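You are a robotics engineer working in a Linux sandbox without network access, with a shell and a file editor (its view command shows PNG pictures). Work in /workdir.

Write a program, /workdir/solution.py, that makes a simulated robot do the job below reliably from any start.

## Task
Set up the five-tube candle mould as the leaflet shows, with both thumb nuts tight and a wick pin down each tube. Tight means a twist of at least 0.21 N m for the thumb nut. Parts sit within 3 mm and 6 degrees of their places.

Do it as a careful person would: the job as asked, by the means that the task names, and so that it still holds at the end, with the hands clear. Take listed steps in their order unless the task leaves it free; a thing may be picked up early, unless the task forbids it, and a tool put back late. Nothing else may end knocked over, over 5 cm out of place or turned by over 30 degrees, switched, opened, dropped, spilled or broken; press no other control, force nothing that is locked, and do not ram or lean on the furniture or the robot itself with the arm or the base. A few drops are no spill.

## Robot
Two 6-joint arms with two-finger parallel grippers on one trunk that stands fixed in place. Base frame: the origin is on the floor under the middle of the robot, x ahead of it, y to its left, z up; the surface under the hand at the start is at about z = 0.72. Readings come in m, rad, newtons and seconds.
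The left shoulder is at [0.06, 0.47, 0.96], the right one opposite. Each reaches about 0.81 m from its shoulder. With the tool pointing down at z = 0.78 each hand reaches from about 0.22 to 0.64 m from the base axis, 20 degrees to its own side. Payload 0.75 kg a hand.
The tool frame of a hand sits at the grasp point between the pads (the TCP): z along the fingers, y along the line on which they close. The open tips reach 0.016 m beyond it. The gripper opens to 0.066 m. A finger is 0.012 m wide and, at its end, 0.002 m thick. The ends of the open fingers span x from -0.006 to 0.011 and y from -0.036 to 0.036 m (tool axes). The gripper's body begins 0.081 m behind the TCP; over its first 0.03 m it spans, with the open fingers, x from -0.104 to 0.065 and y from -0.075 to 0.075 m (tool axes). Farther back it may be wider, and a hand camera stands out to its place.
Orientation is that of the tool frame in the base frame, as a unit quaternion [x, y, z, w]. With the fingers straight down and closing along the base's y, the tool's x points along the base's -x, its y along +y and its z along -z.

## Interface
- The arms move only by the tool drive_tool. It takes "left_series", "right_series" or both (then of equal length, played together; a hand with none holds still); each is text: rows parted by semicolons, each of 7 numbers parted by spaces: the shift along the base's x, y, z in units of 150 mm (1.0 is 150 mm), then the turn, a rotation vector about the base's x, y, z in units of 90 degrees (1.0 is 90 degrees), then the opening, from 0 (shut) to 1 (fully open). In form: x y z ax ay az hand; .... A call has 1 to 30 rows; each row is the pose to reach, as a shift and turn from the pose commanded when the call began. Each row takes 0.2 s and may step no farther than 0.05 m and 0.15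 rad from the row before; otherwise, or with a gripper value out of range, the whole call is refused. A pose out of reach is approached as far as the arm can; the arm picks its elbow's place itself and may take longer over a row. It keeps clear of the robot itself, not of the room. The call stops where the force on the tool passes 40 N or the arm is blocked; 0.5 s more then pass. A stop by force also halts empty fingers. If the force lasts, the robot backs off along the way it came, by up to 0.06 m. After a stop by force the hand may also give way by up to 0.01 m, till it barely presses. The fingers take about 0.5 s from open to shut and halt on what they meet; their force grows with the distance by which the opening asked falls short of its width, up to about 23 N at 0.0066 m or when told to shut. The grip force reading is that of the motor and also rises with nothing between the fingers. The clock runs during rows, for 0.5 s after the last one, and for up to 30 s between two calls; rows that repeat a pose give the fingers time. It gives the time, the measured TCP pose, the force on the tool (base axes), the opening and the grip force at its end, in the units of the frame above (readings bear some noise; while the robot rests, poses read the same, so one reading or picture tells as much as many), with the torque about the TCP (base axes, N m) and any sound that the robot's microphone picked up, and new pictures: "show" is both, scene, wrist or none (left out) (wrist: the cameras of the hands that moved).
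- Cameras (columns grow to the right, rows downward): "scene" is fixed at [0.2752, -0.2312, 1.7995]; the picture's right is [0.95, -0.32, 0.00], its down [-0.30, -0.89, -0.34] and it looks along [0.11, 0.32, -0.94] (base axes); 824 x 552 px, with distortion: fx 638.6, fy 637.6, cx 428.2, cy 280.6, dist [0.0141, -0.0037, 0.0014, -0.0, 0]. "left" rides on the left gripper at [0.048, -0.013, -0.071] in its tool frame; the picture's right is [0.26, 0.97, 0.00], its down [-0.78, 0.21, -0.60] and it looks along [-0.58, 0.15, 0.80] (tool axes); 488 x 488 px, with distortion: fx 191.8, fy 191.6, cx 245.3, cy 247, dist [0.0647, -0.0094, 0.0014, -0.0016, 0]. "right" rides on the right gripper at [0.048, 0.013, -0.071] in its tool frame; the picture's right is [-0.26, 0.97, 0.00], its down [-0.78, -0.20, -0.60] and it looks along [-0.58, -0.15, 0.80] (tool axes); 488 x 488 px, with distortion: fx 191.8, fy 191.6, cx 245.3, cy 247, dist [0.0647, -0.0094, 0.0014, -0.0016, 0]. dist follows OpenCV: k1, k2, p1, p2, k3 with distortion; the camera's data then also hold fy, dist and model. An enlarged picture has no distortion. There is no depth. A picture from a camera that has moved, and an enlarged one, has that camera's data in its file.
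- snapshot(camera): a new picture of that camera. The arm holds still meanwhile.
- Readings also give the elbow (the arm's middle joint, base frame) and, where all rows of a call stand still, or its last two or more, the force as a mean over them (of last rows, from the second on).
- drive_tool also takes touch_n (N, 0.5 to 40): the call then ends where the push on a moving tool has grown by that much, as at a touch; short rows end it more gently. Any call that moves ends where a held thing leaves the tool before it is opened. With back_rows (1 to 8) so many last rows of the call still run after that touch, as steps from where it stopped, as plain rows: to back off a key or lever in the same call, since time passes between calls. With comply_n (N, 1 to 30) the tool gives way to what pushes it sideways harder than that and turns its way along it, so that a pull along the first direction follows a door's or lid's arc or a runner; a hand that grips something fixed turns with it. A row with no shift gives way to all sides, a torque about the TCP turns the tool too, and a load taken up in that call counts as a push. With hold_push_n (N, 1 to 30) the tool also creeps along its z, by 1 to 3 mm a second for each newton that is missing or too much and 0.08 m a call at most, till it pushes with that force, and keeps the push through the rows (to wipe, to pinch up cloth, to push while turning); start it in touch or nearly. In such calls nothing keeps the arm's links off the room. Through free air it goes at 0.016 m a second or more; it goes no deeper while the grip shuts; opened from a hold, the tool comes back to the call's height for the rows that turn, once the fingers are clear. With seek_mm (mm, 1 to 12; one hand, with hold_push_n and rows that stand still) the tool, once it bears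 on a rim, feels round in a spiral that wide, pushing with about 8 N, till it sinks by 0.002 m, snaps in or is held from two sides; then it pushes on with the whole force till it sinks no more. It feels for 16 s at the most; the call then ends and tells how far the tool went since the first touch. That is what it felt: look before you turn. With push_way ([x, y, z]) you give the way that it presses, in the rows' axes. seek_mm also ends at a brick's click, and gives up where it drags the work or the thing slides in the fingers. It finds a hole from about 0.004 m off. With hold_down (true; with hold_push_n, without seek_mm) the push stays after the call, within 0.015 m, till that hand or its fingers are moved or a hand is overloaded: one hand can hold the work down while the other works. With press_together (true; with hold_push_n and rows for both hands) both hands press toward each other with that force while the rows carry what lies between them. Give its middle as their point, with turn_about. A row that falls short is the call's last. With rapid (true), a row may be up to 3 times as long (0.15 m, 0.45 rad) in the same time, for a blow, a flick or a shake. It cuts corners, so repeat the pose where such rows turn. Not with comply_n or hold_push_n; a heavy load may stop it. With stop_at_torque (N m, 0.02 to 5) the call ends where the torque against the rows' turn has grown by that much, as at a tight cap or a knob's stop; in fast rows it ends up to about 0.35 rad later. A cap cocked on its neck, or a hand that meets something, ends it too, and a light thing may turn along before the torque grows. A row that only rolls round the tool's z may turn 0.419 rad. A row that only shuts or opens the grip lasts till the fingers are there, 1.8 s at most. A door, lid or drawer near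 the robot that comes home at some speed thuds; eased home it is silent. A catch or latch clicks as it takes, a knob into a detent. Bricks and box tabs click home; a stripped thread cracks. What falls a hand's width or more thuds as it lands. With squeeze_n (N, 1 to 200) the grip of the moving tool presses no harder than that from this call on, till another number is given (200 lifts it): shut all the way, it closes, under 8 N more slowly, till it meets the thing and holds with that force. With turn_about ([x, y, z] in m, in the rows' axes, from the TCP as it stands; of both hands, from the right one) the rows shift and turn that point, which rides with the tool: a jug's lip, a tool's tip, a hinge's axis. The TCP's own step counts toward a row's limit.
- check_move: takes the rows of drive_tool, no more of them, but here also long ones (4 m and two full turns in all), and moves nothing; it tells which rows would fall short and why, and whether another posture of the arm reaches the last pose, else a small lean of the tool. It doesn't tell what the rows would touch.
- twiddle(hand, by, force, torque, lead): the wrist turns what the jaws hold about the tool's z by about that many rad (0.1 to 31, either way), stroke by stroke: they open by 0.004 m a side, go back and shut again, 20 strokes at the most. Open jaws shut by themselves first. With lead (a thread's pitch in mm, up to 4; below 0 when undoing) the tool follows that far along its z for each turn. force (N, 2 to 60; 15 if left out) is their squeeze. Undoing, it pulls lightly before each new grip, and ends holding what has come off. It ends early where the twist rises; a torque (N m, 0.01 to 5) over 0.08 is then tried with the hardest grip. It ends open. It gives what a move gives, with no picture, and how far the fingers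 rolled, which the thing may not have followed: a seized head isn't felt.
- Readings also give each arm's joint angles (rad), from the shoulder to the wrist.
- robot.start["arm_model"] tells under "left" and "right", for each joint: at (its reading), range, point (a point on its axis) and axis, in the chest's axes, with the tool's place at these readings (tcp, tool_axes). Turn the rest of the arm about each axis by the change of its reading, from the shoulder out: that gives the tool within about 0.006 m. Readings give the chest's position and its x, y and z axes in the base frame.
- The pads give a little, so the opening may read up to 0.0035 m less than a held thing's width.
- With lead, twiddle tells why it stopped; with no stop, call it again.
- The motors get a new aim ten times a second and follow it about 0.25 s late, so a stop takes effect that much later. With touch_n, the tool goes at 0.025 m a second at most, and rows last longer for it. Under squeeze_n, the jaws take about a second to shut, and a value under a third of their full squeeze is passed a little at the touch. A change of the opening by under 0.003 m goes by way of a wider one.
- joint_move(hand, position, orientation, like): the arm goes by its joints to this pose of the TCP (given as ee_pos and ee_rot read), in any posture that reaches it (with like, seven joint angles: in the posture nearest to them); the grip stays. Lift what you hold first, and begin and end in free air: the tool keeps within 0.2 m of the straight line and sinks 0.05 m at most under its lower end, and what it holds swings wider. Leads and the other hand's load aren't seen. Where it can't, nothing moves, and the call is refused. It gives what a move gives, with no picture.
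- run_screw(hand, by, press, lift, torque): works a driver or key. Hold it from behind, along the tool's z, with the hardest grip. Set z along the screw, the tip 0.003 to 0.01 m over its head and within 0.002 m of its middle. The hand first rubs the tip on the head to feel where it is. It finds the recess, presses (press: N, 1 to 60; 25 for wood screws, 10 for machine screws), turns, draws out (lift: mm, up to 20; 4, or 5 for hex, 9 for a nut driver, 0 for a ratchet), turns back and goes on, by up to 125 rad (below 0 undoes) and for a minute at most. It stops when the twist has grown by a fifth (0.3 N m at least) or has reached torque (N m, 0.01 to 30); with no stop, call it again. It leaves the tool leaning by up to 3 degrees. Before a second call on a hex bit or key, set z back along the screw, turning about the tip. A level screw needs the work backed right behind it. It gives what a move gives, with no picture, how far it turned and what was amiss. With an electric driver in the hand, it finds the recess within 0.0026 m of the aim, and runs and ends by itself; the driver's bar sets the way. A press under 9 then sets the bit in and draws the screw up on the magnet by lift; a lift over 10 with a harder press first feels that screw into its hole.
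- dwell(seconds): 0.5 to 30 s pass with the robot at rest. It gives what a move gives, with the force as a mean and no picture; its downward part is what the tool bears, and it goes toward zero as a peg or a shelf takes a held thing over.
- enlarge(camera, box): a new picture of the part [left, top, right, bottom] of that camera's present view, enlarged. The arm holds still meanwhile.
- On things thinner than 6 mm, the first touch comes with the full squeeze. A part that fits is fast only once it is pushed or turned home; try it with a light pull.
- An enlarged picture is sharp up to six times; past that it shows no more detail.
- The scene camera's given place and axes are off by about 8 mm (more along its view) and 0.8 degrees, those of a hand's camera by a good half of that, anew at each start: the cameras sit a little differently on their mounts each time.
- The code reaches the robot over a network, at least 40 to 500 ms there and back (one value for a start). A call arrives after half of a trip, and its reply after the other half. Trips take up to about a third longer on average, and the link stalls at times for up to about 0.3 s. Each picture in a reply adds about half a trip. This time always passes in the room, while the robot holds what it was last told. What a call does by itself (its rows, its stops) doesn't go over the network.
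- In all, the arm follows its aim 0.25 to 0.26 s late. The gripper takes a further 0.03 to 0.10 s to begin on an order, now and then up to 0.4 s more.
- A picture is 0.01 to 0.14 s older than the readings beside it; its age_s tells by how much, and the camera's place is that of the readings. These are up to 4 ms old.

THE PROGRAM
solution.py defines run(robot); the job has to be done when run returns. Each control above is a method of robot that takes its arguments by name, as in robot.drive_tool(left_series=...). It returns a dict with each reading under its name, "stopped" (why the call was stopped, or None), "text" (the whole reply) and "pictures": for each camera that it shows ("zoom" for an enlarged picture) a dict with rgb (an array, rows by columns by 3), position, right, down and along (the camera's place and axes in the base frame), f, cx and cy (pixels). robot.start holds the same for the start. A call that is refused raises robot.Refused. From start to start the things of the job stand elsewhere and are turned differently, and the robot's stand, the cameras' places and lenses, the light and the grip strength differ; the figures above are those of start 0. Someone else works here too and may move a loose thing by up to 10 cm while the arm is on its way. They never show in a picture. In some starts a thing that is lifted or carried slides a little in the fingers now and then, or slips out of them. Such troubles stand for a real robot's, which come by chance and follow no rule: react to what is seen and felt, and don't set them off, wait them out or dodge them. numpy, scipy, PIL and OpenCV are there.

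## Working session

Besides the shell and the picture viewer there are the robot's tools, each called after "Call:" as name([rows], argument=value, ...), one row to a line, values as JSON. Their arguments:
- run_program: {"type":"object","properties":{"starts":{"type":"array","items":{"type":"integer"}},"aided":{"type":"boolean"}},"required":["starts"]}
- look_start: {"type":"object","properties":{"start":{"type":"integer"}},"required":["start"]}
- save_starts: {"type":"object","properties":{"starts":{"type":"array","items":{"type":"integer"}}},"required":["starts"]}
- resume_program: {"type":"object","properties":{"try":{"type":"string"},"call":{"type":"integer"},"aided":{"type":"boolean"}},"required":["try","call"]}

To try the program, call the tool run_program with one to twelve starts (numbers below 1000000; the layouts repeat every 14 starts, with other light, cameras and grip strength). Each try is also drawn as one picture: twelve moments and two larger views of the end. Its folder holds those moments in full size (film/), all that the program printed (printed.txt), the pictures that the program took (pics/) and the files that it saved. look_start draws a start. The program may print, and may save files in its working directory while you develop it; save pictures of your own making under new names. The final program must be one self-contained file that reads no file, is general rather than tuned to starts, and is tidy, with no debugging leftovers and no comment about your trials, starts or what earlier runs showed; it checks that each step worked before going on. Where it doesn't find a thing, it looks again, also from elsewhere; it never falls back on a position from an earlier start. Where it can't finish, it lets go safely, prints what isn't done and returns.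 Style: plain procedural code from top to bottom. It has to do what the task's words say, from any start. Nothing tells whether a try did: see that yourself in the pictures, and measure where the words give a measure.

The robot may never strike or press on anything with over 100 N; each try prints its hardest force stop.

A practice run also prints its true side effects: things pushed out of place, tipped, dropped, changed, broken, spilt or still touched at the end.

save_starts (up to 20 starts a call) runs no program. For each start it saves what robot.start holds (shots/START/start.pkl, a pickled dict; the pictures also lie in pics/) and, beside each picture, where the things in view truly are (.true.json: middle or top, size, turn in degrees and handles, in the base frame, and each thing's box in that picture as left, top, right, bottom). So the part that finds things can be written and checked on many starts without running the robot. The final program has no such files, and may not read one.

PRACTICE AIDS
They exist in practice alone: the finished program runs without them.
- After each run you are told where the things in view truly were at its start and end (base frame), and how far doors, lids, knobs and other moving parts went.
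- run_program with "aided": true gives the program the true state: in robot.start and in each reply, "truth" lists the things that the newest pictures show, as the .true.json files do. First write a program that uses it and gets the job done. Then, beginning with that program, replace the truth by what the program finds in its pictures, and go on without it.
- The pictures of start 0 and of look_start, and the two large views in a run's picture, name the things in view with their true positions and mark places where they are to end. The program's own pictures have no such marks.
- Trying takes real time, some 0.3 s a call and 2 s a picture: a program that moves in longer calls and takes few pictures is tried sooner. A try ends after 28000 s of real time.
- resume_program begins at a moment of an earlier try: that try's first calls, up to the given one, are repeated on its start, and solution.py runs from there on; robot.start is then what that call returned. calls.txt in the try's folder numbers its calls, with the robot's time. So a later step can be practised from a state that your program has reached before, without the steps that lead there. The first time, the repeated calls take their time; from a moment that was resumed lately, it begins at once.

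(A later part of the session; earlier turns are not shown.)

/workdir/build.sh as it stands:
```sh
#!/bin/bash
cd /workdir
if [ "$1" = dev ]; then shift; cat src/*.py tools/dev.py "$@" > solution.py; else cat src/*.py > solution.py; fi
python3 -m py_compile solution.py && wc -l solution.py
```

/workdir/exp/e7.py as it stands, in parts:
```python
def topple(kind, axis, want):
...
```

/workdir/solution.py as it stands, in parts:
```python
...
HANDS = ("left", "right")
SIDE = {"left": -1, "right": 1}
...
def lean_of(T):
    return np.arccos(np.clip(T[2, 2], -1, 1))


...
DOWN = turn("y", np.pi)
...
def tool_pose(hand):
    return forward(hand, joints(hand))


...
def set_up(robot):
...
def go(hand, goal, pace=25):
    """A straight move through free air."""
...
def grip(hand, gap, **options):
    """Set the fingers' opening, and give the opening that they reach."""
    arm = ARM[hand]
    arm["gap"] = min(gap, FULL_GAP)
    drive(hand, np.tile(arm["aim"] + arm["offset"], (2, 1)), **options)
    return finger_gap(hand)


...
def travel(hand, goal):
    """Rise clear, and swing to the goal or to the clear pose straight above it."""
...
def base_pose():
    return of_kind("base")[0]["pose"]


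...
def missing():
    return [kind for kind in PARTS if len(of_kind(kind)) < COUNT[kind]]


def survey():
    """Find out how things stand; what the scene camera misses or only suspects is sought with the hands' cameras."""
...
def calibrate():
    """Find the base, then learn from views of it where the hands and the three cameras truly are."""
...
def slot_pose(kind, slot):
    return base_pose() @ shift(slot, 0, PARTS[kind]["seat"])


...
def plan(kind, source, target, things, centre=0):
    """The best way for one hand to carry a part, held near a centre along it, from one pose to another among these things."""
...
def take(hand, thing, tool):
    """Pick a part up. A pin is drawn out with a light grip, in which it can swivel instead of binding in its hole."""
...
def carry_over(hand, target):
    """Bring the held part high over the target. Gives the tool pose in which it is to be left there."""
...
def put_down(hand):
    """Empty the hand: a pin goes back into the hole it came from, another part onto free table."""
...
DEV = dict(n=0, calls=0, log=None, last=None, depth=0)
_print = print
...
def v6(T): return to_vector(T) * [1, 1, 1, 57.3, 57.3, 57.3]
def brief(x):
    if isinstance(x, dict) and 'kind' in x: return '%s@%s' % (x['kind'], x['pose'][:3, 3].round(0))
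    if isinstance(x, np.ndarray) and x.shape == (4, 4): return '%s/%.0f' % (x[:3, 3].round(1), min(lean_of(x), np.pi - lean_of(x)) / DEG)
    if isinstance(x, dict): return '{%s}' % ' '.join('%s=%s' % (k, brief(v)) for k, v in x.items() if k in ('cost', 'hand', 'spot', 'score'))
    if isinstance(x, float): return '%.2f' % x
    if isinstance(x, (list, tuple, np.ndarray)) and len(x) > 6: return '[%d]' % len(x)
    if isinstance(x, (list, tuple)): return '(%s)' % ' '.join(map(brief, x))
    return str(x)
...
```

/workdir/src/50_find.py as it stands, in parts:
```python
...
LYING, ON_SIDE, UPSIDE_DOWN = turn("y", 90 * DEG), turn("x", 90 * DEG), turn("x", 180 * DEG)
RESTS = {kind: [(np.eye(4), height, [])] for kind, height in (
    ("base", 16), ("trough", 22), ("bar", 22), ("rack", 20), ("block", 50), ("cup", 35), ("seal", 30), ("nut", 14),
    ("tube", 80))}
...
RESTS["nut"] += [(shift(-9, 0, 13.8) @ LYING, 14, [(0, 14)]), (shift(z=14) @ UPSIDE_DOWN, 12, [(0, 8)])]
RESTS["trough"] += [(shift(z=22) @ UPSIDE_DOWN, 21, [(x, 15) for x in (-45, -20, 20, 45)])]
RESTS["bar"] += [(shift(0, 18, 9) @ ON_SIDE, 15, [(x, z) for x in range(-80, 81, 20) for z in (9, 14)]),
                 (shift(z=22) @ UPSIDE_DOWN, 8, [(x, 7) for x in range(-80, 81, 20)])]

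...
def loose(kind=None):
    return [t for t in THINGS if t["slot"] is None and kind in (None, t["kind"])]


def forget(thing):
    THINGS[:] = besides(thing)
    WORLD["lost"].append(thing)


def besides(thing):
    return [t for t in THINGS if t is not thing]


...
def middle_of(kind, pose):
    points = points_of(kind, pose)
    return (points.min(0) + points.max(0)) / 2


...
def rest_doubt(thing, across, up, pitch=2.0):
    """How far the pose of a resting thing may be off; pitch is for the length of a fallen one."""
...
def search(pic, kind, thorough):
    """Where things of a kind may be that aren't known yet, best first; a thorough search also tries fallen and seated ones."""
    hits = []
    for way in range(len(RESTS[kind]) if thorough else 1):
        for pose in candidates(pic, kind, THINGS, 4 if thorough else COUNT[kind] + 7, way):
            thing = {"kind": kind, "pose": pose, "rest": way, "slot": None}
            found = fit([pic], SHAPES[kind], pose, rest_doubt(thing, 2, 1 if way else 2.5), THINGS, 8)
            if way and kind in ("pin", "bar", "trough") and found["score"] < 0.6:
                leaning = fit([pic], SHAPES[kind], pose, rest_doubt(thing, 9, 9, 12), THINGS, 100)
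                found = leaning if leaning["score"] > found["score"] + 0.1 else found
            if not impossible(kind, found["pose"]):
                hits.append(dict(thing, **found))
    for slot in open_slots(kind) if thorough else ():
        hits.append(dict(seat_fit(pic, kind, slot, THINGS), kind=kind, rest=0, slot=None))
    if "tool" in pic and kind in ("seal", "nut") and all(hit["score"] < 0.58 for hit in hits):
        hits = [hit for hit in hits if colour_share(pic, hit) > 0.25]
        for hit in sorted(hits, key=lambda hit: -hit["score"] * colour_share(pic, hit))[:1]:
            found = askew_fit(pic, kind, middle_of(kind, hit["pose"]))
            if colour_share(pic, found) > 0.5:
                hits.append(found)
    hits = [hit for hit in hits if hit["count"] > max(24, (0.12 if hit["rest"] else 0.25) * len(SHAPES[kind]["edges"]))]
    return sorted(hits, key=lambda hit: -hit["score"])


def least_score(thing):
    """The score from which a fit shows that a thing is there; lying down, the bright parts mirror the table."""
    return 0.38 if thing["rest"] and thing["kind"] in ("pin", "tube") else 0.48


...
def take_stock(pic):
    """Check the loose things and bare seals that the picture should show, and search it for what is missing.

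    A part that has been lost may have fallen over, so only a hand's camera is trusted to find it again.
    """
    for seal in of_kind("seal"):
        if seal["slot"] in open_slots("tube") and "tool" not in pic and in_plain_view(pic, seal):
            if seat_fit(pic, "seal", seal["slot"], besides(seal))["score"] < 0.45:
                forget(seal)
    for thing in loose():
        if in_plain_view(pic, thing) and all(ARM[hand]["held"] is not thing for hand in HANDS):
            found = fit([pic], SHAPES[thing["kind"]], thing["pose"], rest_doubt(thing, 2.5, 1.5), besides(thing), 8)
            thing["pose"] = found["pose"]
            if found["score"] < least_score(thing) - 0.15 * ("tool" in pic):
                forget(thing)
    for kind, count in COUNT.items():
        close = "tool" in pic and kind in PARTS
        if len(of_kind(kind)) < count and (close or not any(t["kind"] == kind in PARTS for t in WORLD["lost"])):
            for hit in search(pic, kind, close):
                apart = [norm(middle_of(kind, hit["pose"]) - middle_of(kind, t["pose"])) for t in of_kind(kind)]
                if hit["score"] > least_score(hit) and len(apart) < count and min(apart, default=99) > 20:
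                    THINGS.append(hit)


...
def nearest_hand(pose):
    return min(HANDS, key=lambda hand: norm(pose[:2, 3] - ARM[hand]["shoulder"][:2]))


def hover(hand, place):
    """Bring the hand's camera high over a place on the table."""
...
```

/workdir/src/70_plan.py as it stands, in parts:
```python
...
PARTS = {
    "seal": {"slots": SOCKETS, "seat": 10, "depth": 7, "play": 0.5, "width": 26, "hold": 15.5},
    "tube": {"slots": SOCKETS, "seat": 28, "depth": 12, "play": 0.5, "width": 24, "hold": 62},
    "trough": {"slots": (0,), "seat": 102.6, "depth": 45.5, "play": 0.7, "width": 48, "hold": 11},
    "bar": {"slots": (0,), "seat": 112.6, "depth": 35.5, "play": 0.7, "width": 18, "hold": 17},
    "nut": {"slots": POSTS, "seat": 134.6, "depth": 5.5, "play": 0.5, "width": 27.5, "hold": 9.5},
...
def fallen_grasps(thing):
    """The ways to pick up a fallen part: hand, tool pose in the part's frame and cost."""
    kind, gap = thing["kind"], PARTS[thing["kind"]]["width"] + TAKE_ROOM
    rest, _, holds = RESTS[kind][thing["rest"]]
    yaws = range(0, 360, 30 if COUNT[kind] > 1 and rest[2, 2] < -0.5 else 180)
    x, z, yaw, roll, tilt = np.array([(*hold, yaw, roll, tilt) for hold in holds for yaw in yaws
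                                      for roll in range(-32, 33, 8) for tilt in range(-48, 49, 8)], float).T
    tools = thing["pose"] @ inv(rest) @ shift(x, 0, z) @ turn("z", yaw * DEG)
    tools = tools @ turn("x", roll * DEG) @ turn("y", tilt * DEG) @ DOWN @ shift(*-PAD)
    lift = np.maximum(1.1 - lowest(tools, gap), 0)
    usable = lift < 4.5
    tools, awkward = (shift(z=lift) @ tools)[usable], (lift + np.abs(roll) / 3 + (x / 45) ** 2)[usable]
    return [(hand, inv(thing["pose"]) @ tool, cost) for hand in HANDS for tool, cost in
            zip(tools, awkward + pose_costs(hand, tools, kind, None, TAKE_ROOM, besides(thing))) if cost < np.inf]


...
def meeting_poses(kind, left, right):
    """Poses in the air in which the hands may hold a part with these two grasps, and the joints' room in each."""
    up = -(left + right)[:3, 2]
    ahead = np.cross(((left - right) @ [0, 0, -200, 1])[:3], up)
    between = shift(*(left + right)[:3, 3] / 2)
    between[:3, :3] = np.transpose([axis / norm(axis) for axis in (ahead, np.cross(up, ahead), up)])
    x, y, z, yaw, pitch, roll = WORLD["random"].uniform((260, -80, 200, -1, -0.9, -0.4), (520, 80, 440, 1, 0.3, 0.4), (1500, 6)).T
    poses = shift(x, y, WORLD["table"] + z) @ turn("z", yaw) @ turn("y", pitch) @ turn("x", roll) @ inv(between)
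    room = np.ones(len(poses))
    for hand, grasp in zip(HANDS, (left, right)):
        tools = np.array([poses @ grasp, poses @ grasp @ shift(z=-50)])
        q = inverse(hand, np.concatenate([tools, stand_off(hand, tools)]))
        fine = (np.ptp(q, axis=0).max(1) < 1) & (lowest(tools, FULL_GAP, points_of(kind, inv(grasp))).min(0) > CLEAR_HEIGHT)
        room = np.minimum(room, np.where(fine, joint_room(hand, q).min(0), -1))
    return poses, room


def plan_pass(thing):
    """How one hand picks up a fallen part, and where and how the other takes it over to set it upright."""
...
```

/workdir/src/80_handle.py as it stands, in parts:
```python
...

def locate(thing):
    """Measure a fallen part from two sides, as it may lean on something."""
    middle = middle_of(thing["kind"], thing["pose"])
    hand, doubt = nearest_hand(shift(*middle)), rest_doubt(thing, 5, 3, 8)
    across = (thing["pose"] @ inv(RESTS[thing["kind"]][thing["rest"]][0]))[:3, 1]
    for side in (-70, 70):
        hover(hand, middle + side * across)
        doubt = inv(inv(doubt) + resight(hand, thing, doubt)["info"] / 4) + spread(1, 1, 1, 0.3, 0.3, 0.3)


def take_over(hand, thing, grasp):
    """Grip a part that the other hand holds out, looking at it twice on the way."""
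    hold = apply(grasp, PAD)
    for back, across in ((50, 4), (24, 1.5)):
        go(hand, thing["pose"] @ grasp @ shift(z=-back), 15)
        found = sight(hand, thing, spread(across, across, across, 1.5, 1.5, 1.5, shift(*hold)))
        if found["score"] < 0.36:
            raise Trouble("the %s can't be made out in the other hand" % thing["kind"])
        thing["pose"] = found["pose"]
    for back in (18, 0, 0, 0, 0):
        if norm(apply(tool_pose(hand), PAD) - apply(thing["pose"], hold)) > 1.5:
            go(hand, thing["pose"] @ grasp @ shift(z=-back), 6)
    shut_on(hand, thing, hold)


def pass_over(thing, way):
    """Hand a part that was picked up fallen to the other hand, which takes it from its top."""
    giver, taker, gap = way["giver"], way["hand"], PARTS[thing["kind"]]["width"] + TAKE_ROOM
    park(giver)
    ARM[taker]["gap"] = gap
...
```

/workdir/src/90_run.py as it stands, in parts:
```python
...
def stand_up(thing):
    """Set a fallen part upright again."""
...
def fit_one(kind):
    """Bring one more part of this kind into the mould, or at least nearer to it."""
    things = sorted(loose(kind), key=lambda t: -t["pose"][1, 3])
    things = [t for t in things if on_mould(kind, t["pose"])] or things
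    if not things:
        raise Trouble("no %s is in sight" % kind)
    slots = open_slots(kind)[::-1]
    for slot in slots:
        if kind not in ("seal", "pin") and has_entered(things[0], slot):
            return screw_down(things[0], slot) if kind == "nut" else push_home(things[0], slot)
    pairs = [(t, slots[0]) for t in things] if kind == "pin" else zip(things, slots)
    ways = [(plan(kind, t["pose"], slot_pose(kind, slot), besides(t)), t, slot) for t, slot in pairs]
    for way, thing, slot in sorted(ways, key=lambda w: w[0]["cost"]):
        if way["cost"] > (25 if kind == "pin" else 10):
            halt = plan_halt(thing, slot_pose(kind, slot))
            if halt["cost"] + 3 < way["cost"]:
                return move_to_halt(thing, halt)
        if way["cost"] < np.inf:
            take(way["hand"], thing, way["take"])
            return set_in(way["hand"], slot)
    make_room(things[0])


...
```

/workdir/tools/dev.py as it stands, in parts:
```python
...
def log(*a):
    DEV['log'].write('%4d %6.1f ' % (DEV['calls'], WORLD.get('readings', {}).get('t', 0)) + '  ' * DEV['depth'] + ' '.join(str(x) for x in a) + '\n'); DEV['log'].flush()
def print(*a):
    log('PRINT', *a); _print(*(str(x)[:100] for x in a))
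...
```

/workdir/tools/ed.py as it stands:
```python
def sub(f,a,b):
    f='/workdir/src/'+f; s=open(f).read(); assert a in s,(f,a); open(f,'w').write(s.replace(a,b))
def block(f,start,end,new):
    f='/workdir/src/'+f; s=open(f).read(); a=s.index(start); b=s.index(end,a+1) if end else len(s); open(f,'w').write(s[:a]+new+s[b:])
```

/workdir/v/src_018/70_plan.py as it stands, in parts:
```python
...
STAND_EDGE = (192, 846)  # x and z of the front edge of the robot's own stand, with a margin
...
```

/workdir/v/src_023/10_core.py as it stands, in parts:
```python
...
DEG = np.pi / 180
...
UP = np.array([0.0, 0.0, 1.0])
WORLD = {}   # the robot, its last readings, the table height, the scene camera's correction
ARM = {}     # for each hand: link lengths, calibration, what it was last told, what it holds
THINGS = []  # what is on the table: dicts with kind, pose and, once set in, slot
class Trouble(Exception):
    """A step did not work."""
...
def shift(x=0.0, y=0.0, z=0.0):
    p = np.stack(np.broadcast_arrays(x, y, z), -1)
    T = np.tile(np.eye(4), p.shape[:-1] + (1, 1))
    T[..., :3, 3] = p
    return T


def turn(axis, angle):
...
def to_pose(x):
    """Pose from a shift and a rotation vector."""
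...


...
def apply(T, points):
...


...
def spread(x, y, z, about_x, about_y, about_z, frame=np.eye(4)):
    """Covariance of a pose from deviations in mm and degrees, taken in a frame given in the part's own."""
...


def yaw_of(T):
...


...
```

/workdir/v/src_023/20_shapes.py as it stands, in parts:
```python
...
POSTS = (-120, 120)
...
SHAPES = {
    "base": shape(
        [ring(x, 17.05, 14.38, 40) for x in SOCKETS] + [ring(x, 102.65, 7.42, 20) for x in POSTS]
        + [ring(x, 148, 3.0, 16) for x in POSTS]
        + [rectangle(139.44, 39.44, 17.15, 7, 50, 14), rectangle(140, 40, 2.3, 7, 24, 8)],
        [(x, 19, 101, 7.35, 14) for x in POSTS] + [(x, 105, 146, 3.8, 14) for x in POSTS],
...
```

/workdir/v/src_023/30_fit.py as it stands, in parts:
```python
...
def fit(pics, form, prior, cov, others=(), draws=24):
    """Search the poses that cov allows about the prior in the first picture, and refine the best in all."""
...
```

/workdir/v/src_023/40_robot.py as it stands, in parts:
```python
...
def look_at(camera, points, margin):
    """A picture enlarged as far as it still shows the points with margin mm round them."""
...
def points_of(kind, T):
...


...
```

```bash
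cd /workdir; cat src/40_robot.py
```

```text
# ---------------------------------------------------------------- readings and pictures

def call(control, **arguments):
    reply = getattr(WORLD["robot"], control)(**arguments)
    WORLD["readings"].update(reply)
    return reply


def camera_pose(data):
    T = shift(*np.array(data["position"]) * 1000)
    T[:3, :3] = Rotation.from_matrix(np.c_[data["right"], data["down"], data["along"]]).as_matrix()
    return T


def read_joints(hand):
    """The motors' angles, sharpened by the finer reading of the tool's position."""
    readings = WORLD["readings"]
    q = np.delete(readings[hand + "_joint angles"], 2)
    T = shift(*np.array(readings[hand + "_ee_pos"]) * 1000)
    T[:3, :3] = Rotation.from_quat(readings[hand + "_ee_rot"]).as_matrix()
    weight = np.array([20, 20, 20, 1500, 1500, 1500])
    J = jacobian(hand, q) * weight[:, None]
    return q + np.linalg.solve(J.T @ J + 2500 ** 2 * np.eye(6), J.T @ (to_vector(inv(forward(hand, q)) @ T) * weight))


def joints(hand):
    """The calibrated joint angles."""
    return read_joints(hand) + ARM[hand]["offset"]


def tool_pose(hand):
    return forward(hand, joints(hand))


def hand_camera(hand, read):
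    arm = ARM[hand]
    return forward(hand, read + arm["offset"]) @ arm["mount"] @ arm["remount"]


def finger_gap(hand):
    return WORLD["readings"][hand + "_finger_gap"] * 1000


def set_up(robot):
    start = robot.start
    THINGS.clear()
    WORLD.clear()
    WORLD.update(robot=robot, readings=dict(start), table=720.0, scene=camera_pose(start["pictures"]["scene"]),
                 lost=[], setbacks=0, random=np.random.default_rng(0))
    chest = np.round(start["chest position"], 3) * 1000
    for hand in HANDS:
        model = start["arm_model"][hand]
        shoulder, elbow, wrist, tcp = (np.array(p) * 1000 + chest for p in
                                       (model["point"][1], model["point"][3], model["point"][5], model["tcp"]))
        upper = elbow - shoulder
        outward = turn("z", SIDE[hand] * model["at"][0])[:3, 0]
        arm = ARM[hand] = {"shoulder": shoulder, "upper": norm(upper), "fore": norm(wrist - elbow),
                           "hand": norm(tcp - wrist), "crook": np.arctan2(upper @ outward, upper[2]) - model["at"][1],
                           "offset": np.zeros(6), "remount": np.eye(4), "slack": np.zeros(6),
                           "gap": FULL_GAP, "held": None, "parked": False}
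        arm["aim"] = read_joints(hand)
        arm["mount"] = inv(forward(hand, arm["aim"])) @ camera_pose(start["pictures"][hand])


def limb(a, b, radius):
    corners = radius * np.array([(x, y, z) for x in (-1, 1) for y in (-1, 1) for z in (-1, 1)])
    return hull(np.vstack([a + corners, b + corners]))


def robot_screens(camera):
    """The parts of the robot that may hide something from a camera, as pose, solids and margin."""
    screens = []
    for hand in HANDS:
        elbow, wrist, tool = links(hand, joints(hand))
        solids = [hull(piece) for piece in hand_pieces(finger_gap(hand))]
        if camera == hand:
            screens.append((tool, solids[:4], 1.2))
        else:
            limbs = [limb(elbow[:3, 3], wrist[:3, 3], 32), limb(ARM[hand]["shoulder"], elbow[:3, 3], 36)]
            screens += [(tool, solids, 4), (np.eye(4), limbs, 4)]
    return screens


def enlarged(camera, box):
    data = call("enlarge", camera=camera, box=[int(round(v)) for v in box])["pictures"]["zoom"]
    pic = {"rgb": data["rgb"], "f": data["f"], "centre": np.array([data["cx"], data["cy"]]) - 0.5,
           "pose": WORLD["scene"], "screens": robot_screens(camera)}
    if camera in HANDS:
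        arm = ARM[camera]
        pic["read"] = inverse(camera, camera_pose(data) @ inv(arm["mount"]))
        pic["tool"] = forward(camera, pic["read"] + arm["offset"])
        pic["pose"] = hand_camera(camera, pic["read"])
    return pic


def lens_pixels(camera, points):
    """Where points lie in a camera's plain picture, and that picture's size."""
    lens = WORLD["robot"].start["pictures"][camera]
    pose = WORLD["scene"] if camera == "scene" else hand_camera(camera, read_joints(camera))
    Q = apply(inv(pose), points)
    xy = np.clip(Q[:, :2] / np.maximum(Q[:, 2:], 1.0), -1.4, 1.4)
    k1, k2 = lens.get("dist", (0, 0))[:2]
    r2 = (xy ** 2).sum(1, keepdims=True)
    return xy * (1 + k1 * r2 + k2 * r2 ** 2) * lens["f"] + [lens["cx"], lens["cy"]], np.array(lens["rgb"].shape[1::-1])


def look_at(camera, points, margin):
    """A picture enlarged as far as it still shows the points with margin mm round them."""
    around = margin * np.vstack([np.eye(3), -np.eye(3)])
    pixels, size = lens_pixels(camera, (np.reshape(points, (-1, 1, 3)) + around).reshape(-1, 3))
    pixels = np.clip(pixels, 0, size)
    half = size / 2 * np.clip((np.ptp(pixels, axis=0) / size).max(), 1 / 6, 1.0 if camera == "scene" else 0.72)
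    middle = np.clip((pixels.min(0) + pixels.max(0)) / 2, half, size - half)
    return enlarged(camera, np.r_[middle - half, middle + half])


def points_of(kind, T):
    return apply(T, outline(SHAPES[kind], np.array([0.0, 500.0, 0.0]))[:, :3])


def mosaic(camera, points, across):
    """One sharp picture of the points, joined from enlarged tiles that are brought to one exposure."""
    pixels, size = lens_pixels(camera, points)
    plain = call("snapshot", camera=camera)["pictures"][camera]["rgb"]
    span, tiles = size / across * 1.1, []
    for cell in np.unique(pixels * across // size, axis=0):
        if ((cell >= 0) & (cell < across)).all():
            corner = cell / (across - 1) * (size - span)
            left, top, right, bottom = np.r_[corner, corner + span].astype(int)
            tile = enlarged(camera, (left, top, right, bottom))
            gain = np.median(plain[top:bottom, left:right]) / max(np.median(tile["rgb"]), 1)
            tiles.append(dict(tile, rgb=cv2.convertScaleAbs(tile["rgb"], alpha=gain)))
    return joined(tiles)


def joined(tiles):
    f = np.mean([t["f"] for t in tiles])
    low = np.min([-t["centre"] * f / t["f"] for t in tiles], 0)
    high = np.max([(t["rgb"].shape[1::-1] - t["centre"]) * f / t["f"] for t in tiles], 0)
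    size = tuple(int(v) for v in high - low)
    rgb = np.zeros(size[::-1] + (3,), np.uint8)
    for t in tiles:
        M = np.c_[np.eye(2) * f / t["f"], -t["centre"] * f / t["f"] - low]
        covered = cv2.warpAffine(np.ones(t["rgb"].shape[:2], np.uint8), M, size, flags=cv2.INTER_NEAREST) > 0
        rgb[covered] = cv2.warpAffine(t["rgb"], M, size, flags=cv2.INTER_CUBIC, borderMode=cv2.BORDER_REPLICATE)[covered]
    return dict(tiles[-1], rgb=rgb, f=f, centre=-low)
```

```bash
cd /workdir; cat exp/e7.py | head -40; grep -n "^POSTS\|^SOCKETS\|LEAFLET_X *=\|LEAFLET_X,\|CLEAR_HEIGHT" src/1*.py src/2*.py; cat tools/ed.py; cp -r src v/src_026
python3 - <<'E'
exec(open('/workdir/tools/ed.py').read())
sub('50_find.py','''RESTS["trough"] += [(shift(z=22) @ UPSIDE_DOWN, 21, [(x, 15) for x in (-45, -20, 20, 45)])]\n''','')
sub('50_find.py','''[(x, 7) for x in range(-80, 81, 20)])]''','''[(x, 7) for x in range(-80, 81, 20)] + [(x, 17) for x in POSTS])]''')
sub('50_find.py','''                    THINGS.append(hit)''','''                    THINGS.append(dict(hit, eye=pic["pose"][:3, 3]))''')
block('80_handle.py','def locate(','def take_over(','''def locate(thing):
    """Measure a fallen part from two more sides, as one view doesn't tell whether it leans or lies on something."""
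    kind, pose, middle = thing["kind"], thing["pose"], middle_of(thing["kind"], thing["pose"])
    along, across = (pose @ inv(RESTS[kind][thing["rest"]][0]))[:3, :2].T
    head = apply(pose, PARTS[kind]["hold"] * UP)
    ray, hand, pics = thing["eye"] - head, nearest_hand(shift(*middle)), []
    axis = np.cross(ray, along) / norm(np.cross(ray, along))
    guesses = [shift(*head + ray * lift / ray[2]) @ to_pose(np.r_[0, 0, 0, axis * pitch * DEG]) @ shift(*-head) @ pose
               for lift in (0, 22, 45) for pitch in (0, -14, 14, -28, 28, -42, 42)]
    guesses = guesses[:1] + [T for T in guesses[1:] if -12 < points_of(kind, T)[:, 2].min() - WORLD["table"] < 50]
    for side in (-70, 70):
        hover(hand, middle + side * across)
        pics.append(look_at(hand, [points_of(kind, T) for T in guesses], 18))
    best = least_score(thing) - 0.08
    forget(thing)
    for guess in guesses:
        pose, doubt, scores = guess, rest_doubt(thing, 5, 3, 7), []
        for pic in pics:
            found = fit([pic], SHAPES[kind], pose, doubt, THINGS)
            pose, doubt = found["pose"], inv(inv(doubt) + found["info"] / 4) + spread(1, 1, 1, 0.3, 0.3, 0.3)
            scores.append(found["score"] * (found["count"] > 24) - 0.06 * (guess is not guesses[0]))
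        if min(scores) > best:
            best, thing["pose"] = min(scores), pose
    if best == least_score(thing) - 0.08:
        raise Trouble("the %s is not where it was" % kind)
    THINGS.append(WORLD["lost"].pop())


''')
E
grep -n "def locate" -A32 src/80_handle.py | tail -5
```

```text
def topple(kind, axis, want):
    rng=np.random.default_rng(1); best=None
    for th in loose(kind)[:3]:
        poses,awk=grasps(kind); spots=free_spots(dict(th,kind='trough' if kind in('pin','tube') else kind),set(HANDS),4) or free_spots(dict(th,kind='seal'),set(HANDS),4)
        for i in rng.permutation(len(poses))[:700]:
            if awk[i]>9: continue
            for hand in HANDS:
                tk=th['pose']@spins(kind)@poses[i]
                for ang in range(want,40,-10):
                    if best and ang<=best[0]: break
                    for sg in (1,-1):
                        R=turn(axis,sg*ang*DEG); R=shift(*-middle_of(kind,R))@R
                        tl=np.concatenate([sp@spins(kind)@R@poses[i] for sp in spots]); tl=shift(z=6-lowest(tl,45,points_of(kind,inv(poses[i]))))@tl
                        c=pose_costs(hand,tl,kind,poses[i],20,besides(th),3)
                        if c.min()<20:
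                            c0=pose_costs(hand,tk,kind,poses[i],TAKE_ROOM,besides(th))
                            if c0.min()<12 and (not best or ang>best[0]): best=(ang,th,hand,tk[c0.argmin()],tl[c.argmin()])
            if best and best[0]==want: break
    ang,th,hand,tk,tl=best; print('topple',kind,ang)
    take(hand,th,tk); travel(hand,tl); go(hand,tl); ARM[hand]['held']=None; th['pose']=tool_pose(hand)@th['in_hand']; grip(hand,45); go(hand,tl@shift(z=-45),8); forget(th)
def main(robot):
    set_up(robot); calibrate(); survey()
    L=np.array([(510,97),(341,14),(278,247),(438,-42),(342,101),(335,-95),(454,72),(333,-79),(451,1),(356,-69),(387,59),(438,-40),(460,59),(440,106)])
    l=int(norm(L-base_pose()[:2,3],axis=1).argmin())
    todo=[[('bar','x',80),('tube','y',70)],[('nut','y',140),('pin','y',70)],[('tube','y',70),('nut','y',130)],[('bar','x',130),('pin','y',70)]][l%4]
    for kind,axis,want in todo:
        try: topple(kind,axis,want)
        except Exception as e: print('no topple',repr(e)); continue
        for n in range(2):
            try:
                survey()
                for h in HANDS:
                    if ARM[h]['held']: put_down(h)
                for th in loose():
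                    if th['rest']:
                        print('fallen',brief(th),th['rest'])
                        if kind=='pin':
                            home=WORLD['lost'][0]['home']; globals()['halts_for']=lambda t,h,f=halts_for:[(upright(home),None)] if t['kind']=='pin' else f(t,h)
                            globals()['leave_at_halt']=lambda t,w,f=leave_at_halt:None if t['kind']=='pin' else f(t,w)
                        stand_up(th); print('stood',brief(th))
src/10_core.py:21:CLEAR_HEIGHT = 175.0
src/10_core.py:22:LEAFLET_X = 660.0        # the leaflet leans at the far side of the table, from here on
src/20_shapes.py:5:SOCKETS = (-80, -40, 0, 40, 80)
src/20_shapes.py:6:POSTS = (-120, 120)
def sub(f,a,b):
    f='/workdir/src/'+f; s=open(f).read(); assert a in s,(f,a); open(f,'w').write(s.replace(a,b))
def block(f,start,end,new):
    f='/workdir/src/'+f; s=open(f).read(); a=s.index(start); b=s.index(end,a+1) if end else len(s); open(f,'w').write(s[:a]+new+s[b:])
353-def take_over(hand, thing, grasp):
354-    """Grip a part that the other hand holds out, looking at it twice on the way."""
355-    hold = apply(grasp, PAD)
356-    for back, across in ((50, 4), (24, 1.5)):
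357-        go(hand, thing["pose"] @ grasp @ shift(z=-back), 15)
```

```bash
cd /workdir; cat src/10_core.py | sed -n 1,141p
```

```text
"""Set up the five-tube candle mould: seals, tubes, trough, wick bar, thumb nuts, wick pins.

The program calibrates both arms and all cameras on the mould base, finds each part by fitting
its edges to the pictures, and sets it in under the eye of the hand's camera.
Lengths are in mm, angles in rad, and poses are 4 x 4 matrices in the robot's base frame.
"""
from contextlib import suppress

import cv2
import numpy as np
from numpy.linalg import inv, norm
from scipy.ndimage import maximum_filter
from scipy.optimize import least_squares
from scipy.spatial import ConvexHull
from scipy.spatial.transform import Rotation

DEG = np.pi / 180
HANDS = ("left", "right")
SIDE = {"left": -1, "right": 1}
FULL_GAP, EMPTY_GAP = 66.0, 1.0
CLEAR_HEIGHT = 175.0
LEAFLET_X = 660.0        # the leaflet leans at the far side of the table, from here on
STAND_EDGE = (192, 846)  # x and z of the front edge of the robot's own stand, with a margin
UP = np.array([0.0, 0.0, 1.0])

WORLD = {}   # the robot, its last readings, the table height, the scene camera's correction
ARM = {}     # for each hand: link lengths, calibration, what it was last told, what it holds
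THINGS = []  # what is on the table: dicts with kind, pose and, once set in, slot


class Trouble(Exception):
    """A step did not work."""


# ---------------------------------------------------------------- poses

def shift(x=0.0, y=0.0, z=0.0):
    p = np.stack(np.broadcast_arrays(x, y, z), -1)
    T = np.tile(np.eye(4), p.shape[:-1] + (1, 1))
    T[..., :3, 3] = p
    return T


def turn(axis, angle):
    i, j = {"x": (1, 2), "y": (2, 0), "z": (0, 1)}[axis]
    T = np.tile(np.eye(4), np.shape(angle) + (1, 1))
    T[..., i, i] = T[..., j, j] = np.cos(angle)
    T[..., j, i] = np.sin(angle)
    T[..., i, j] = -np.sin(angle)
    return T


def to_pose(x):
    """Pose from a shift and a rotation vector."""
    T = shift(*x[:3])
    T[:3, :3] = Rotation.from_rotvec(x[3:6]).as_matrix()
    return T


def to_vector(T):
    return np.r_[T[:3, 3], Rotation.from_matrix(T[:3, :3]).as_rotvec()]


def apply(T, points):
    return np.asarray(points, float) @ T[:3, :3].T + T[:3, 3]


def adjoint(T):
    A = np.zeros((6, 6))
    A[:3, :3] = A[3:, 3:] = T[:3, :3]
    A[:3, 3:] = np.cross(T[:3, 3], T[:3, :3].T).T
    return A


def spread(x, y, z, about_x, about_y, about_z, frame=np.eye(4)):
    """Covariance of a pose from deviations in mm and degrees, taken in a frame given in the part's own."""
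    A = adjoint(frame) * [x, y, z, about_x * DEG, about_y * DEG, about_z * DEG]
    return A @ A.T


def yaw_of(T):
    return np.arctan2(T[1, 0], T[0, 0])


def lean_of(T):
    return np.arccos(np.clip(T[2, 2], -1, 1))


def upright(T):
    return shift(*T[:3, 3]) @ turn("z", yaw_of(T))


# ---------------------------------------------------------------- kinematics

DOWN = turn("y", np.pi)
LINK_TO_TOOL = turn("y", np.pi / 2)
JOINT_LOW = np.array([-0.9, -0.9, 0.42, -1.6, 0.1, -2.95])
JOINT_HIGH = np.array([1.8, 1.21, 2.6, 1.6, 2.1, 2.95])


def links(hand, q):
    """Poses of the elbow, the wrist and the tool for joint angles q[..., 6]."""
    arm, s = ARM[hand], SIDE[hand]
    q = np.moveaxis(np.asarray(q, float), -1, 0)
    elbow = shift(*arm["shoulder"]) @ turn("z", s * q[0]) @ turn("y", q[1] + arm["crook"]) @ shift(z=arm["upper"])
    wrist = elbow @ turn("y", q[2] - arm["crook"] - np.pi / 2) @ shift(x=arm["fore"])
    tool = wrist @ turn("x", s * q[3]) @ turn("y", q[4]) @ turn("x", s * q[5]) @ shift(x=arm["hand"]) @ LINK_TO_TOOL
    return elbow, wrist, tool


def forward(hand, q):
    return links(hand, q)[2]


def inverse(hand, T):
    """Joint angles, elbow up, for tool poses T[..., 4, 4]."""
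    arm, s = ARM[hand], SIDE[hand]
    a, b = arm["upper"], arm["fore"]
    w = T[..., :3, 3] - T[..., :3, 2] * arm["hand"] - arm["shoulder"]
    d = np.clip(norm(w, axis=-1), 50, a + b - 1e-6)
    azimuth = np.arctan2(w[..., 1], w[..., 0])
    rise = np.arctan2(w[..., 2], norm(w[..., :2], axis=-1))
    q1 = np.pi / 2 - rise - np.arccos((a * a + d * d - b * b) / (2 * a * d)) - arm["crook"]
    q2 = np.pi - np.arccos((a * a + b * b - d * d) / (2 * a * b)) + arm["crook"]
    M = turn("y", np.pi / 2 - q1 - q2) @ turn("z", -azimuth) @ T @ LINK_TO_TOOL.T
    return np.stack([s * azimuth, q1, q2, s * np.arctan2(M[..., 1, 0], -M[..., 2, 0]),
                     np.arccos(np.clip(M[..., 0, 0], -1, 1)), s * np.arctan2(M[..., 0, 1], M[..., 0, 2])], -1)


def joint_room(hand, q):
    """How far true joint angles stay inside their range; negative where they leave it."""
    read = q - ARM[hand]["offset"]
    return np.minimum(read - JOINT_LOW, JOINT_HIGH - read).min(-1)


def jacobian(hand, q):
    """Motion of the tool, in its own axes, for a turn of each joint."""
    D = inv(forward(hand, q)) @ forward(hand, q + 1e-5 * np.eye(6))
    return np.array([D[:, 0, 3], D[:, 1, 3], D[:, 2, 3], D[:, 2, 1], D[:, 0, 2], D[:, 1, 0]]) / 1e-5
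```

```bash
cd /workdir; python3 - <<'E'
exec(open('/workdir/tools/ed.py').read())
sub('50_find.py','''[(x, 7) for x in range(-80, 81, 20)] + [(x, 17) for x in POSTS])]''','''[(x, 7) for x in range(-80, 81, 20)] + [(x, 18.5) for x in POSTS])]''')
block('80_handle.py','def locate(','def take_over(','''def look_alikes(thing):
    """Poses, leaning or lying on something, in which a fallen part would look the same from where it was found."""
    kind, pose = thing["kind"], thing["pose"]
    head = apply(pose, PARTS[kind]["hold"] * UP)
    ray = thing["eye"] - head
    axis = np.cross(ray, (pose @ inv(RESTS[kind][thing["rest"]][0]))[:3, 0])
    poses = [shift(*head + ray * lift / ray[2]) @ to_pose(np.r_[0, 0, 0, axis / norm(axis) * pitch * DEG]) @ shift(*-head) @ pose
             for lift in (0, 22, 45) for pitch in (0, -14, 14, -28, 28, -42, 42)]
    return [pose] + [T for T in poses[1:] if -12 < points_of(kind, T)[:, 2].min() - WORLD["table"] < 50]


def locate(thing):
    """Measure a fallen part from two more sides."""
    kind, poses, middle = thing["kind"], look_alikes(thing), middle_of(thing["kind"], thing["pose"])
    hand, across = nearest_hand(shift(*middle)), (thing["pose"] @ inv(RESTS[kind][thing["rest"]][0]))[:3, 1]
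    doubts, scores = [rest_doubt(thing, 5, 3, 7)] * len(poses), np.ones(len(poses))
    for side in (-70, 70):
        hover(hand, middle + side * across)
        pic = look_at(hand, [points_of(kind, T) for T in poses], 20)
        for i, pose in enumerate(poses):
            found = fit([pic], SHAPES[kind], pose, doubts[i], besides(thing))
            poses[i], doubts[i] = found["pose"], inv(inv(doubts[i]) + found["info"] / 4) + spread(1, 1, 1, 0.3, 0.3, 0.3)
            scores[i] = min(scores[i], found["score"] * (found["count"] > 24) - 0.06 * (i > 0))
    if scores.max() < least_score(thing) - 0.08:
        forget(thing)
        raise Trouble("the %s is not where it was" % kind)
    thing["pose"] = poses[scores.argmax()]


''')
sub('70_plan.py','''    """The ways to pick up a fallen part: hand, tool pose in the part's frame and cost."""''','''    """The ways to pick up a fallen part: hand, tool pose in the part's frame and cost. The bar's feet are gripped lengthwise."""''')
sub('70_plan.py','''np.array([(*hold, yaw, roll, tilt) for hold in holds for yaw in yaws
''','''np.array([(x, z, yaw, roll, tilt) for x, z in holds
                                      for yaw in ((60, 90, 120, 240, 270, 300) if x in POSTS else yaws)
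''')
sub('70_plan.py','''    room = np.ones(len(poses))
''','''    room = np.sign((poses[:, 0, :3] @ points_of(kind, np.eye(4)).T).min(1) + poses[:, 0, 3] - STAND_EDGE[0])
''')
sub('50_find.py','''    if "tool" in pic and kind in ("seal", "nut") and all''','''    for pin in [t for t in WORLD["lost"] if t["kind"] == kind == "pin" and "home" in t and not t["rest"]][-1:]:
        for height in (20, 40):
            stuck = fit([pic], SHAPES[kind], shift(z=height) @ pin["home"], spread(1.5, 1.5, 6, 6, 6, 1), THINGS, 100)
            hits.append(dict(stuck, kind=kind, rest=0, slot=None))
    if "tool" in pic and kind in ("seal", "nut") and all''')
sub('90_run.py','''    for thing in loose():
        if thing["rest"] and (thing["kind"] != "pin" or kind == "pin"):
            stand_up(thing)
''','''    if WORLD["setbacks"] % 3 != 2 or all(t["rest"] for t in loose(kind)):
        for thing in loose():
            if thing["rest"] and (thing["kind"] != "pin" or kind == "pin"):
                stand_up(thing)
''')
sub('90_run.py','''    things = sorted(loose(kind), key=lambda t: -t["pose"][1, 3])
''','''    things = sorted((t for t in loose(kind) if not t["rest"]), key=lambda t: -t["pose"][1, 3])
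''')
E
cat > tools/t_bar.py <<'E'
exec(open('/workdir/tools/off.py').read())
import re
rng=np.random.default_rng(int(sys.argv[1])); kind=sys.argv[2]; rest=int(sys.argv[3]); tot=[]
for d in sorted(glob.glob('/workdir/runs/021_*'))+glob.glob('/workdir/runs/023_start64')+glob.glob('/workdir/runs/018_start37'):
    m=re.search(r'^ *(\d+) .*STEP '+kind,open(d+'/log.txt').read(),re.M)
    if not m: continue
    n=int(m.group(1)); st=pickle.load(open(d+'/state%04d.pkl'%n,'rb'))
    ARM.update(st['ARM']); THINGS[:]=st['THINGS']; WORLD.update(st['WORLD']); WORLD['setbacks']=1
    for t in THINGS: t.setdefault('rest',0)
    fs=[x for x in sorted(glob.glob(d+'/o*.pkl')) if int(x[-8:-4])<=n]
    if not fs: continue
    WORLD['overview']=pickle.load(open(fs[-1],'rb'))[0]
    th=loose(kind)[0]; P=th['pose']; out=[]
    for dx in (-50,0,50):
        th['rest']=rest; th['pose']=shift(P[0,3]+dx,P[1,3],WORLD['table'])@turn('z',yaw_of(P)+rng.normal()*.08+np.pi*rng.integers(2))@RESTS[kind][rest][0]
        t0=time.time(); w=plan_pass(th); tot.append(w['cost']<np.inf)
        out.append('%4.0f:%5.1f %s'%(P[0,3]+dx,w['cost'],('%s x%4.0f'%(w['giver'][0],w['given'][0,3])) if w['cost']<np.inf else 'g=%d'%len(fallen_grasps(th))))
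    print(d[-2:],int(d[-2:])%14,'y %4.0f'%P[1,3],' | '.join(out),'%.0fs'%(time.time()-t0),flush=True)
print(np.mean(tot))
E
(python3 tools/t_bar.py 0 bar 2 > v/tb2.txt 2>&1 &  python3 tools/t_bar.py 0 bar 1 > v/tb1.txt 2>&1; wait); cat v/tb2.txt v/tb1.txt
```

```text
52 10 y  335  392:  6.7 l x -37 |  442: 10.0 l x -33 |  492:  5.8 l x  37 1s
54 12 y  439  383:  9.9 l x -47 |  433:  8.7 l x -20 |  483:  8.3 l x  46 1s
55 13 y  463  309:  9.5 l x 116 |  359:  8.6 l x  36 |  409:  7.7 l x  32 1s
56 0 y  105  301:  7.2 r x -43 |  351:  6.4 l x  53 |  401:  7.5 l x  37 1s
57 1 y  231  321:  6.6 l x  67 |  371:  9.6 l x -43 |  421:  8.6 l x  54 1s
58 2 y   79  507:  6.6 l x  57 |  557:  7.5 l x -81 |  607: 10.2 l x  83 1s
59 3 y -273  301:  6.2 r x  59 |  351:  9.0 r x  83 |  401:  6.4 r x  37 1s
60 4 y  466  311:  7.7 l x  67 |  361:  6.6 l x -47 |  411:  7.7 l x  53 1s
61 5 y   61  656: 10.4 l x-122 |  706:  9.2 l x-122 |  756:  inf g=0 0s
62 6 y  326  318:  7.2 l x -63 |  368:  7.8 l x  73 |  418:  6.7 l x  37 2s
63 7 y -360  306:  9.6 r x  72 |  356: 15.4 r x  13 |  406:  9.5 r x -20 1s
64 8 y -201  279:  6.7 r x -63 |  329:  8.7 r x -76 |  379:  7.1 r x -83 1s
37 9 y -389  595:  6.3 r x  43 |  645:  9.4 r x-119 |  695:  9.8 r x 118 1s
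0.9743589743589743
52 10 y  335  392:  3.1 l x  40 |  442:  2.8 l x -47 |  492:  2.2 l x  46 5s
54 12 y  439  383:  2.4 l x -66 |  433:  3.5 l x  63 |  483:  3.2 l x  41 4s
55 13 y  463  309:  2.0 l x  46 |  359:  2.2 l x -44 |  409:  1.3 l x -47 3s
56 0 y  105  301:  2.1 r x -61 |  351:  3.2 l x  57 |  401:  2.4 l x -66 3s
57 1 y  231  321:  2.2 l x  47 |  371:  2.2 l x  47 |  421:  2.4 l x  44 3s
58 2 y   79  507:  1.5 l x -43 |  557:  2.7 l x -41 |  607:  4.8 l x  64 1s
59 3 y -273  301:  2.5 r x -43 |  351:  2.6 r x  61 |  401:  3.9 r x -87 5s
60 4 y  466  311:  2.1 l x  28 |  361:  2.1 l x -46 |  411:  2.0 l x -26 3s
61 5 y   61  656: 11.0 l x -83 |  706: 22.2 l x -87 |  756:  inf g=0 0s
62 6 y  326  318:  1.6 l x -41 |  368:  2.1 l x  64 |  418:  2.0 l x -67 3s
63 7 y -360  306:  2.1 r x -47 |  356:  3.0 r x -63 |  406:  2.8 r x  43 4s
64 8 y -201  279:  1.9 r x -44 |  329:  2.2 r x -46 |  379:  1.9 r x  47 4s
37 9 y -389  595:  3.0 r x  43 |  645:  6.9 r x  56 |  695: 14.2 r x  44 7s
0.9743589743589743
```

```bash
cd /workdir
python3 - <<'E'
e7=open('exp/e7.py').read(); e9=open('exp/e9.py').read()
s=e7[:e7.index('def main')]+e9[:e9.index('def main')]+'''
def main(robot):
    set_up(robot); calibrate(); survey()
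    rng = np.random.default_rng(int(abs(base_pose()[0, 3]) * 1000)); res = []
    f_leave, f_take = leave_at_halt, take
    r = RESTS['bar'][2]; RESTS['bar'][2] = (r[0], r[1], r[2][-2:])
    def lv(t, w):
        if t['kind'] != 'pin': return f_leave(t, w)
        h = w['hand']; carry_over(h, w['spot']); log('PIN READY', v6(t['in_hand'])); travel(h, shift(120, -560 * SIDE[h] - 200 * SIDE[h], 950) @ turn('z', -SIDE[h] * 1.3) @ DOWN)
        ARM[h]['held'] = None; grip(h, 40); t.update(pose=shift(3000, 3000, 720), skip=True)
    globals()['leave_at_halt'] = lv
    def tk(*a): DEV['watch'] = False; f_take(*a)
    globals()['take'] = tk
    t0 = time.time()
    for kind in ['bar', 'pin', 'pin', 'pin', 'pin']:
        if time.time() - t0 > 1500: break
        try:
            if kind == 'bar': topple('bar', 'x', 140); log('DROP bar')
            else:
                cand = [t for t in loose(kind) if not t.get('skip') and lean_of(t['pose']) < .1]
                ways = [(t, plan(kind, t['pose'], slot_pose(kind, 0), besides(t))) for t in (cand[i] for i in rng.permutation(len(cand))[:3])]
                ways = [w for w in ways if w[1]['cost'] < np.inf]
                if not ways: continue
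                th, way = ways[0]; hand = way['hand']
                take(hand, th, way['take']); h = rng.uniform(0, 90)
                go(hand, shift(*rng.normal(size=2) * 3, h) @ tool_pose(hand)); ARM[hand]['held'] = None; forget(th)
                grip(hand, PARTS[kind]['width'] + 3); grip(hand, 0); log('DROP', brief(th), round(h))
        except Exception as e: log('DROP trouble', kind, e)
        ok = False; WORLD['setbacks'] = 1; c0 = DEV['calls']
        for n in range(3):
            try:
                DEV['watch'] = True; survey()
                if any(ARM[h]['held'] for h in HANDS):
                    for h in HANDS:
                        if ARM[h]['held']: put_down(h)
                    survey()
                for t in loose():
                    if t.get('skip'): continue
                    if t['rest']: stand_up(t)
                    elif t['kind'] == 'pin' and t['pose'][2, 3] > 735:
                        w = plan('pin', t['pose'], slot_pose('pin', 0), besides(t))
                        if w['cost'] == np.inf: raise Trouble('no way for leaning')
                        take(w['hand'], t, w['take']); lv(t, dict(w, spot=slot_pose('pin', 0)))
                if not missing(): ok = True; break
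                break
            except (Trouble, robot.Refused) as e: log('PRINT Setback', e); WORLD['setbacks'] += 1
        log('RESULT', kind, ok, n, DEV['calls'] - c0); res.append('%s:%s' % (kind, n if ok else 'FAIL'))
        if not ok and kind == 'pin': break
        if not ok:
            for h in HANDS:
                if ARM[h]['held']: t = ARM[h]['held']; ARM[h]['held'] = None; forget(t); grip(h, 60)
            for t in loose():
                if t['rest'] or lean_of(t['pose']) > .15: t['skip'] = True
            while missing(): THINGS.append(dict(kind=missing()[0], pose=shift(3000, 3000, 720), rest=0, slot=None, skip=True))
        WORLD['setbacks'] = 0
    _print(*res)
'''
open('exp/e10.py','w').write(s.replace("print('topple',kind,ang)","log('topple',kind,ang)"))
E
./build.sh dev exp/e10.py; python3 -m pyflakes solution.py 2>/dev/null | head
```

```text
2286 solution.py
```

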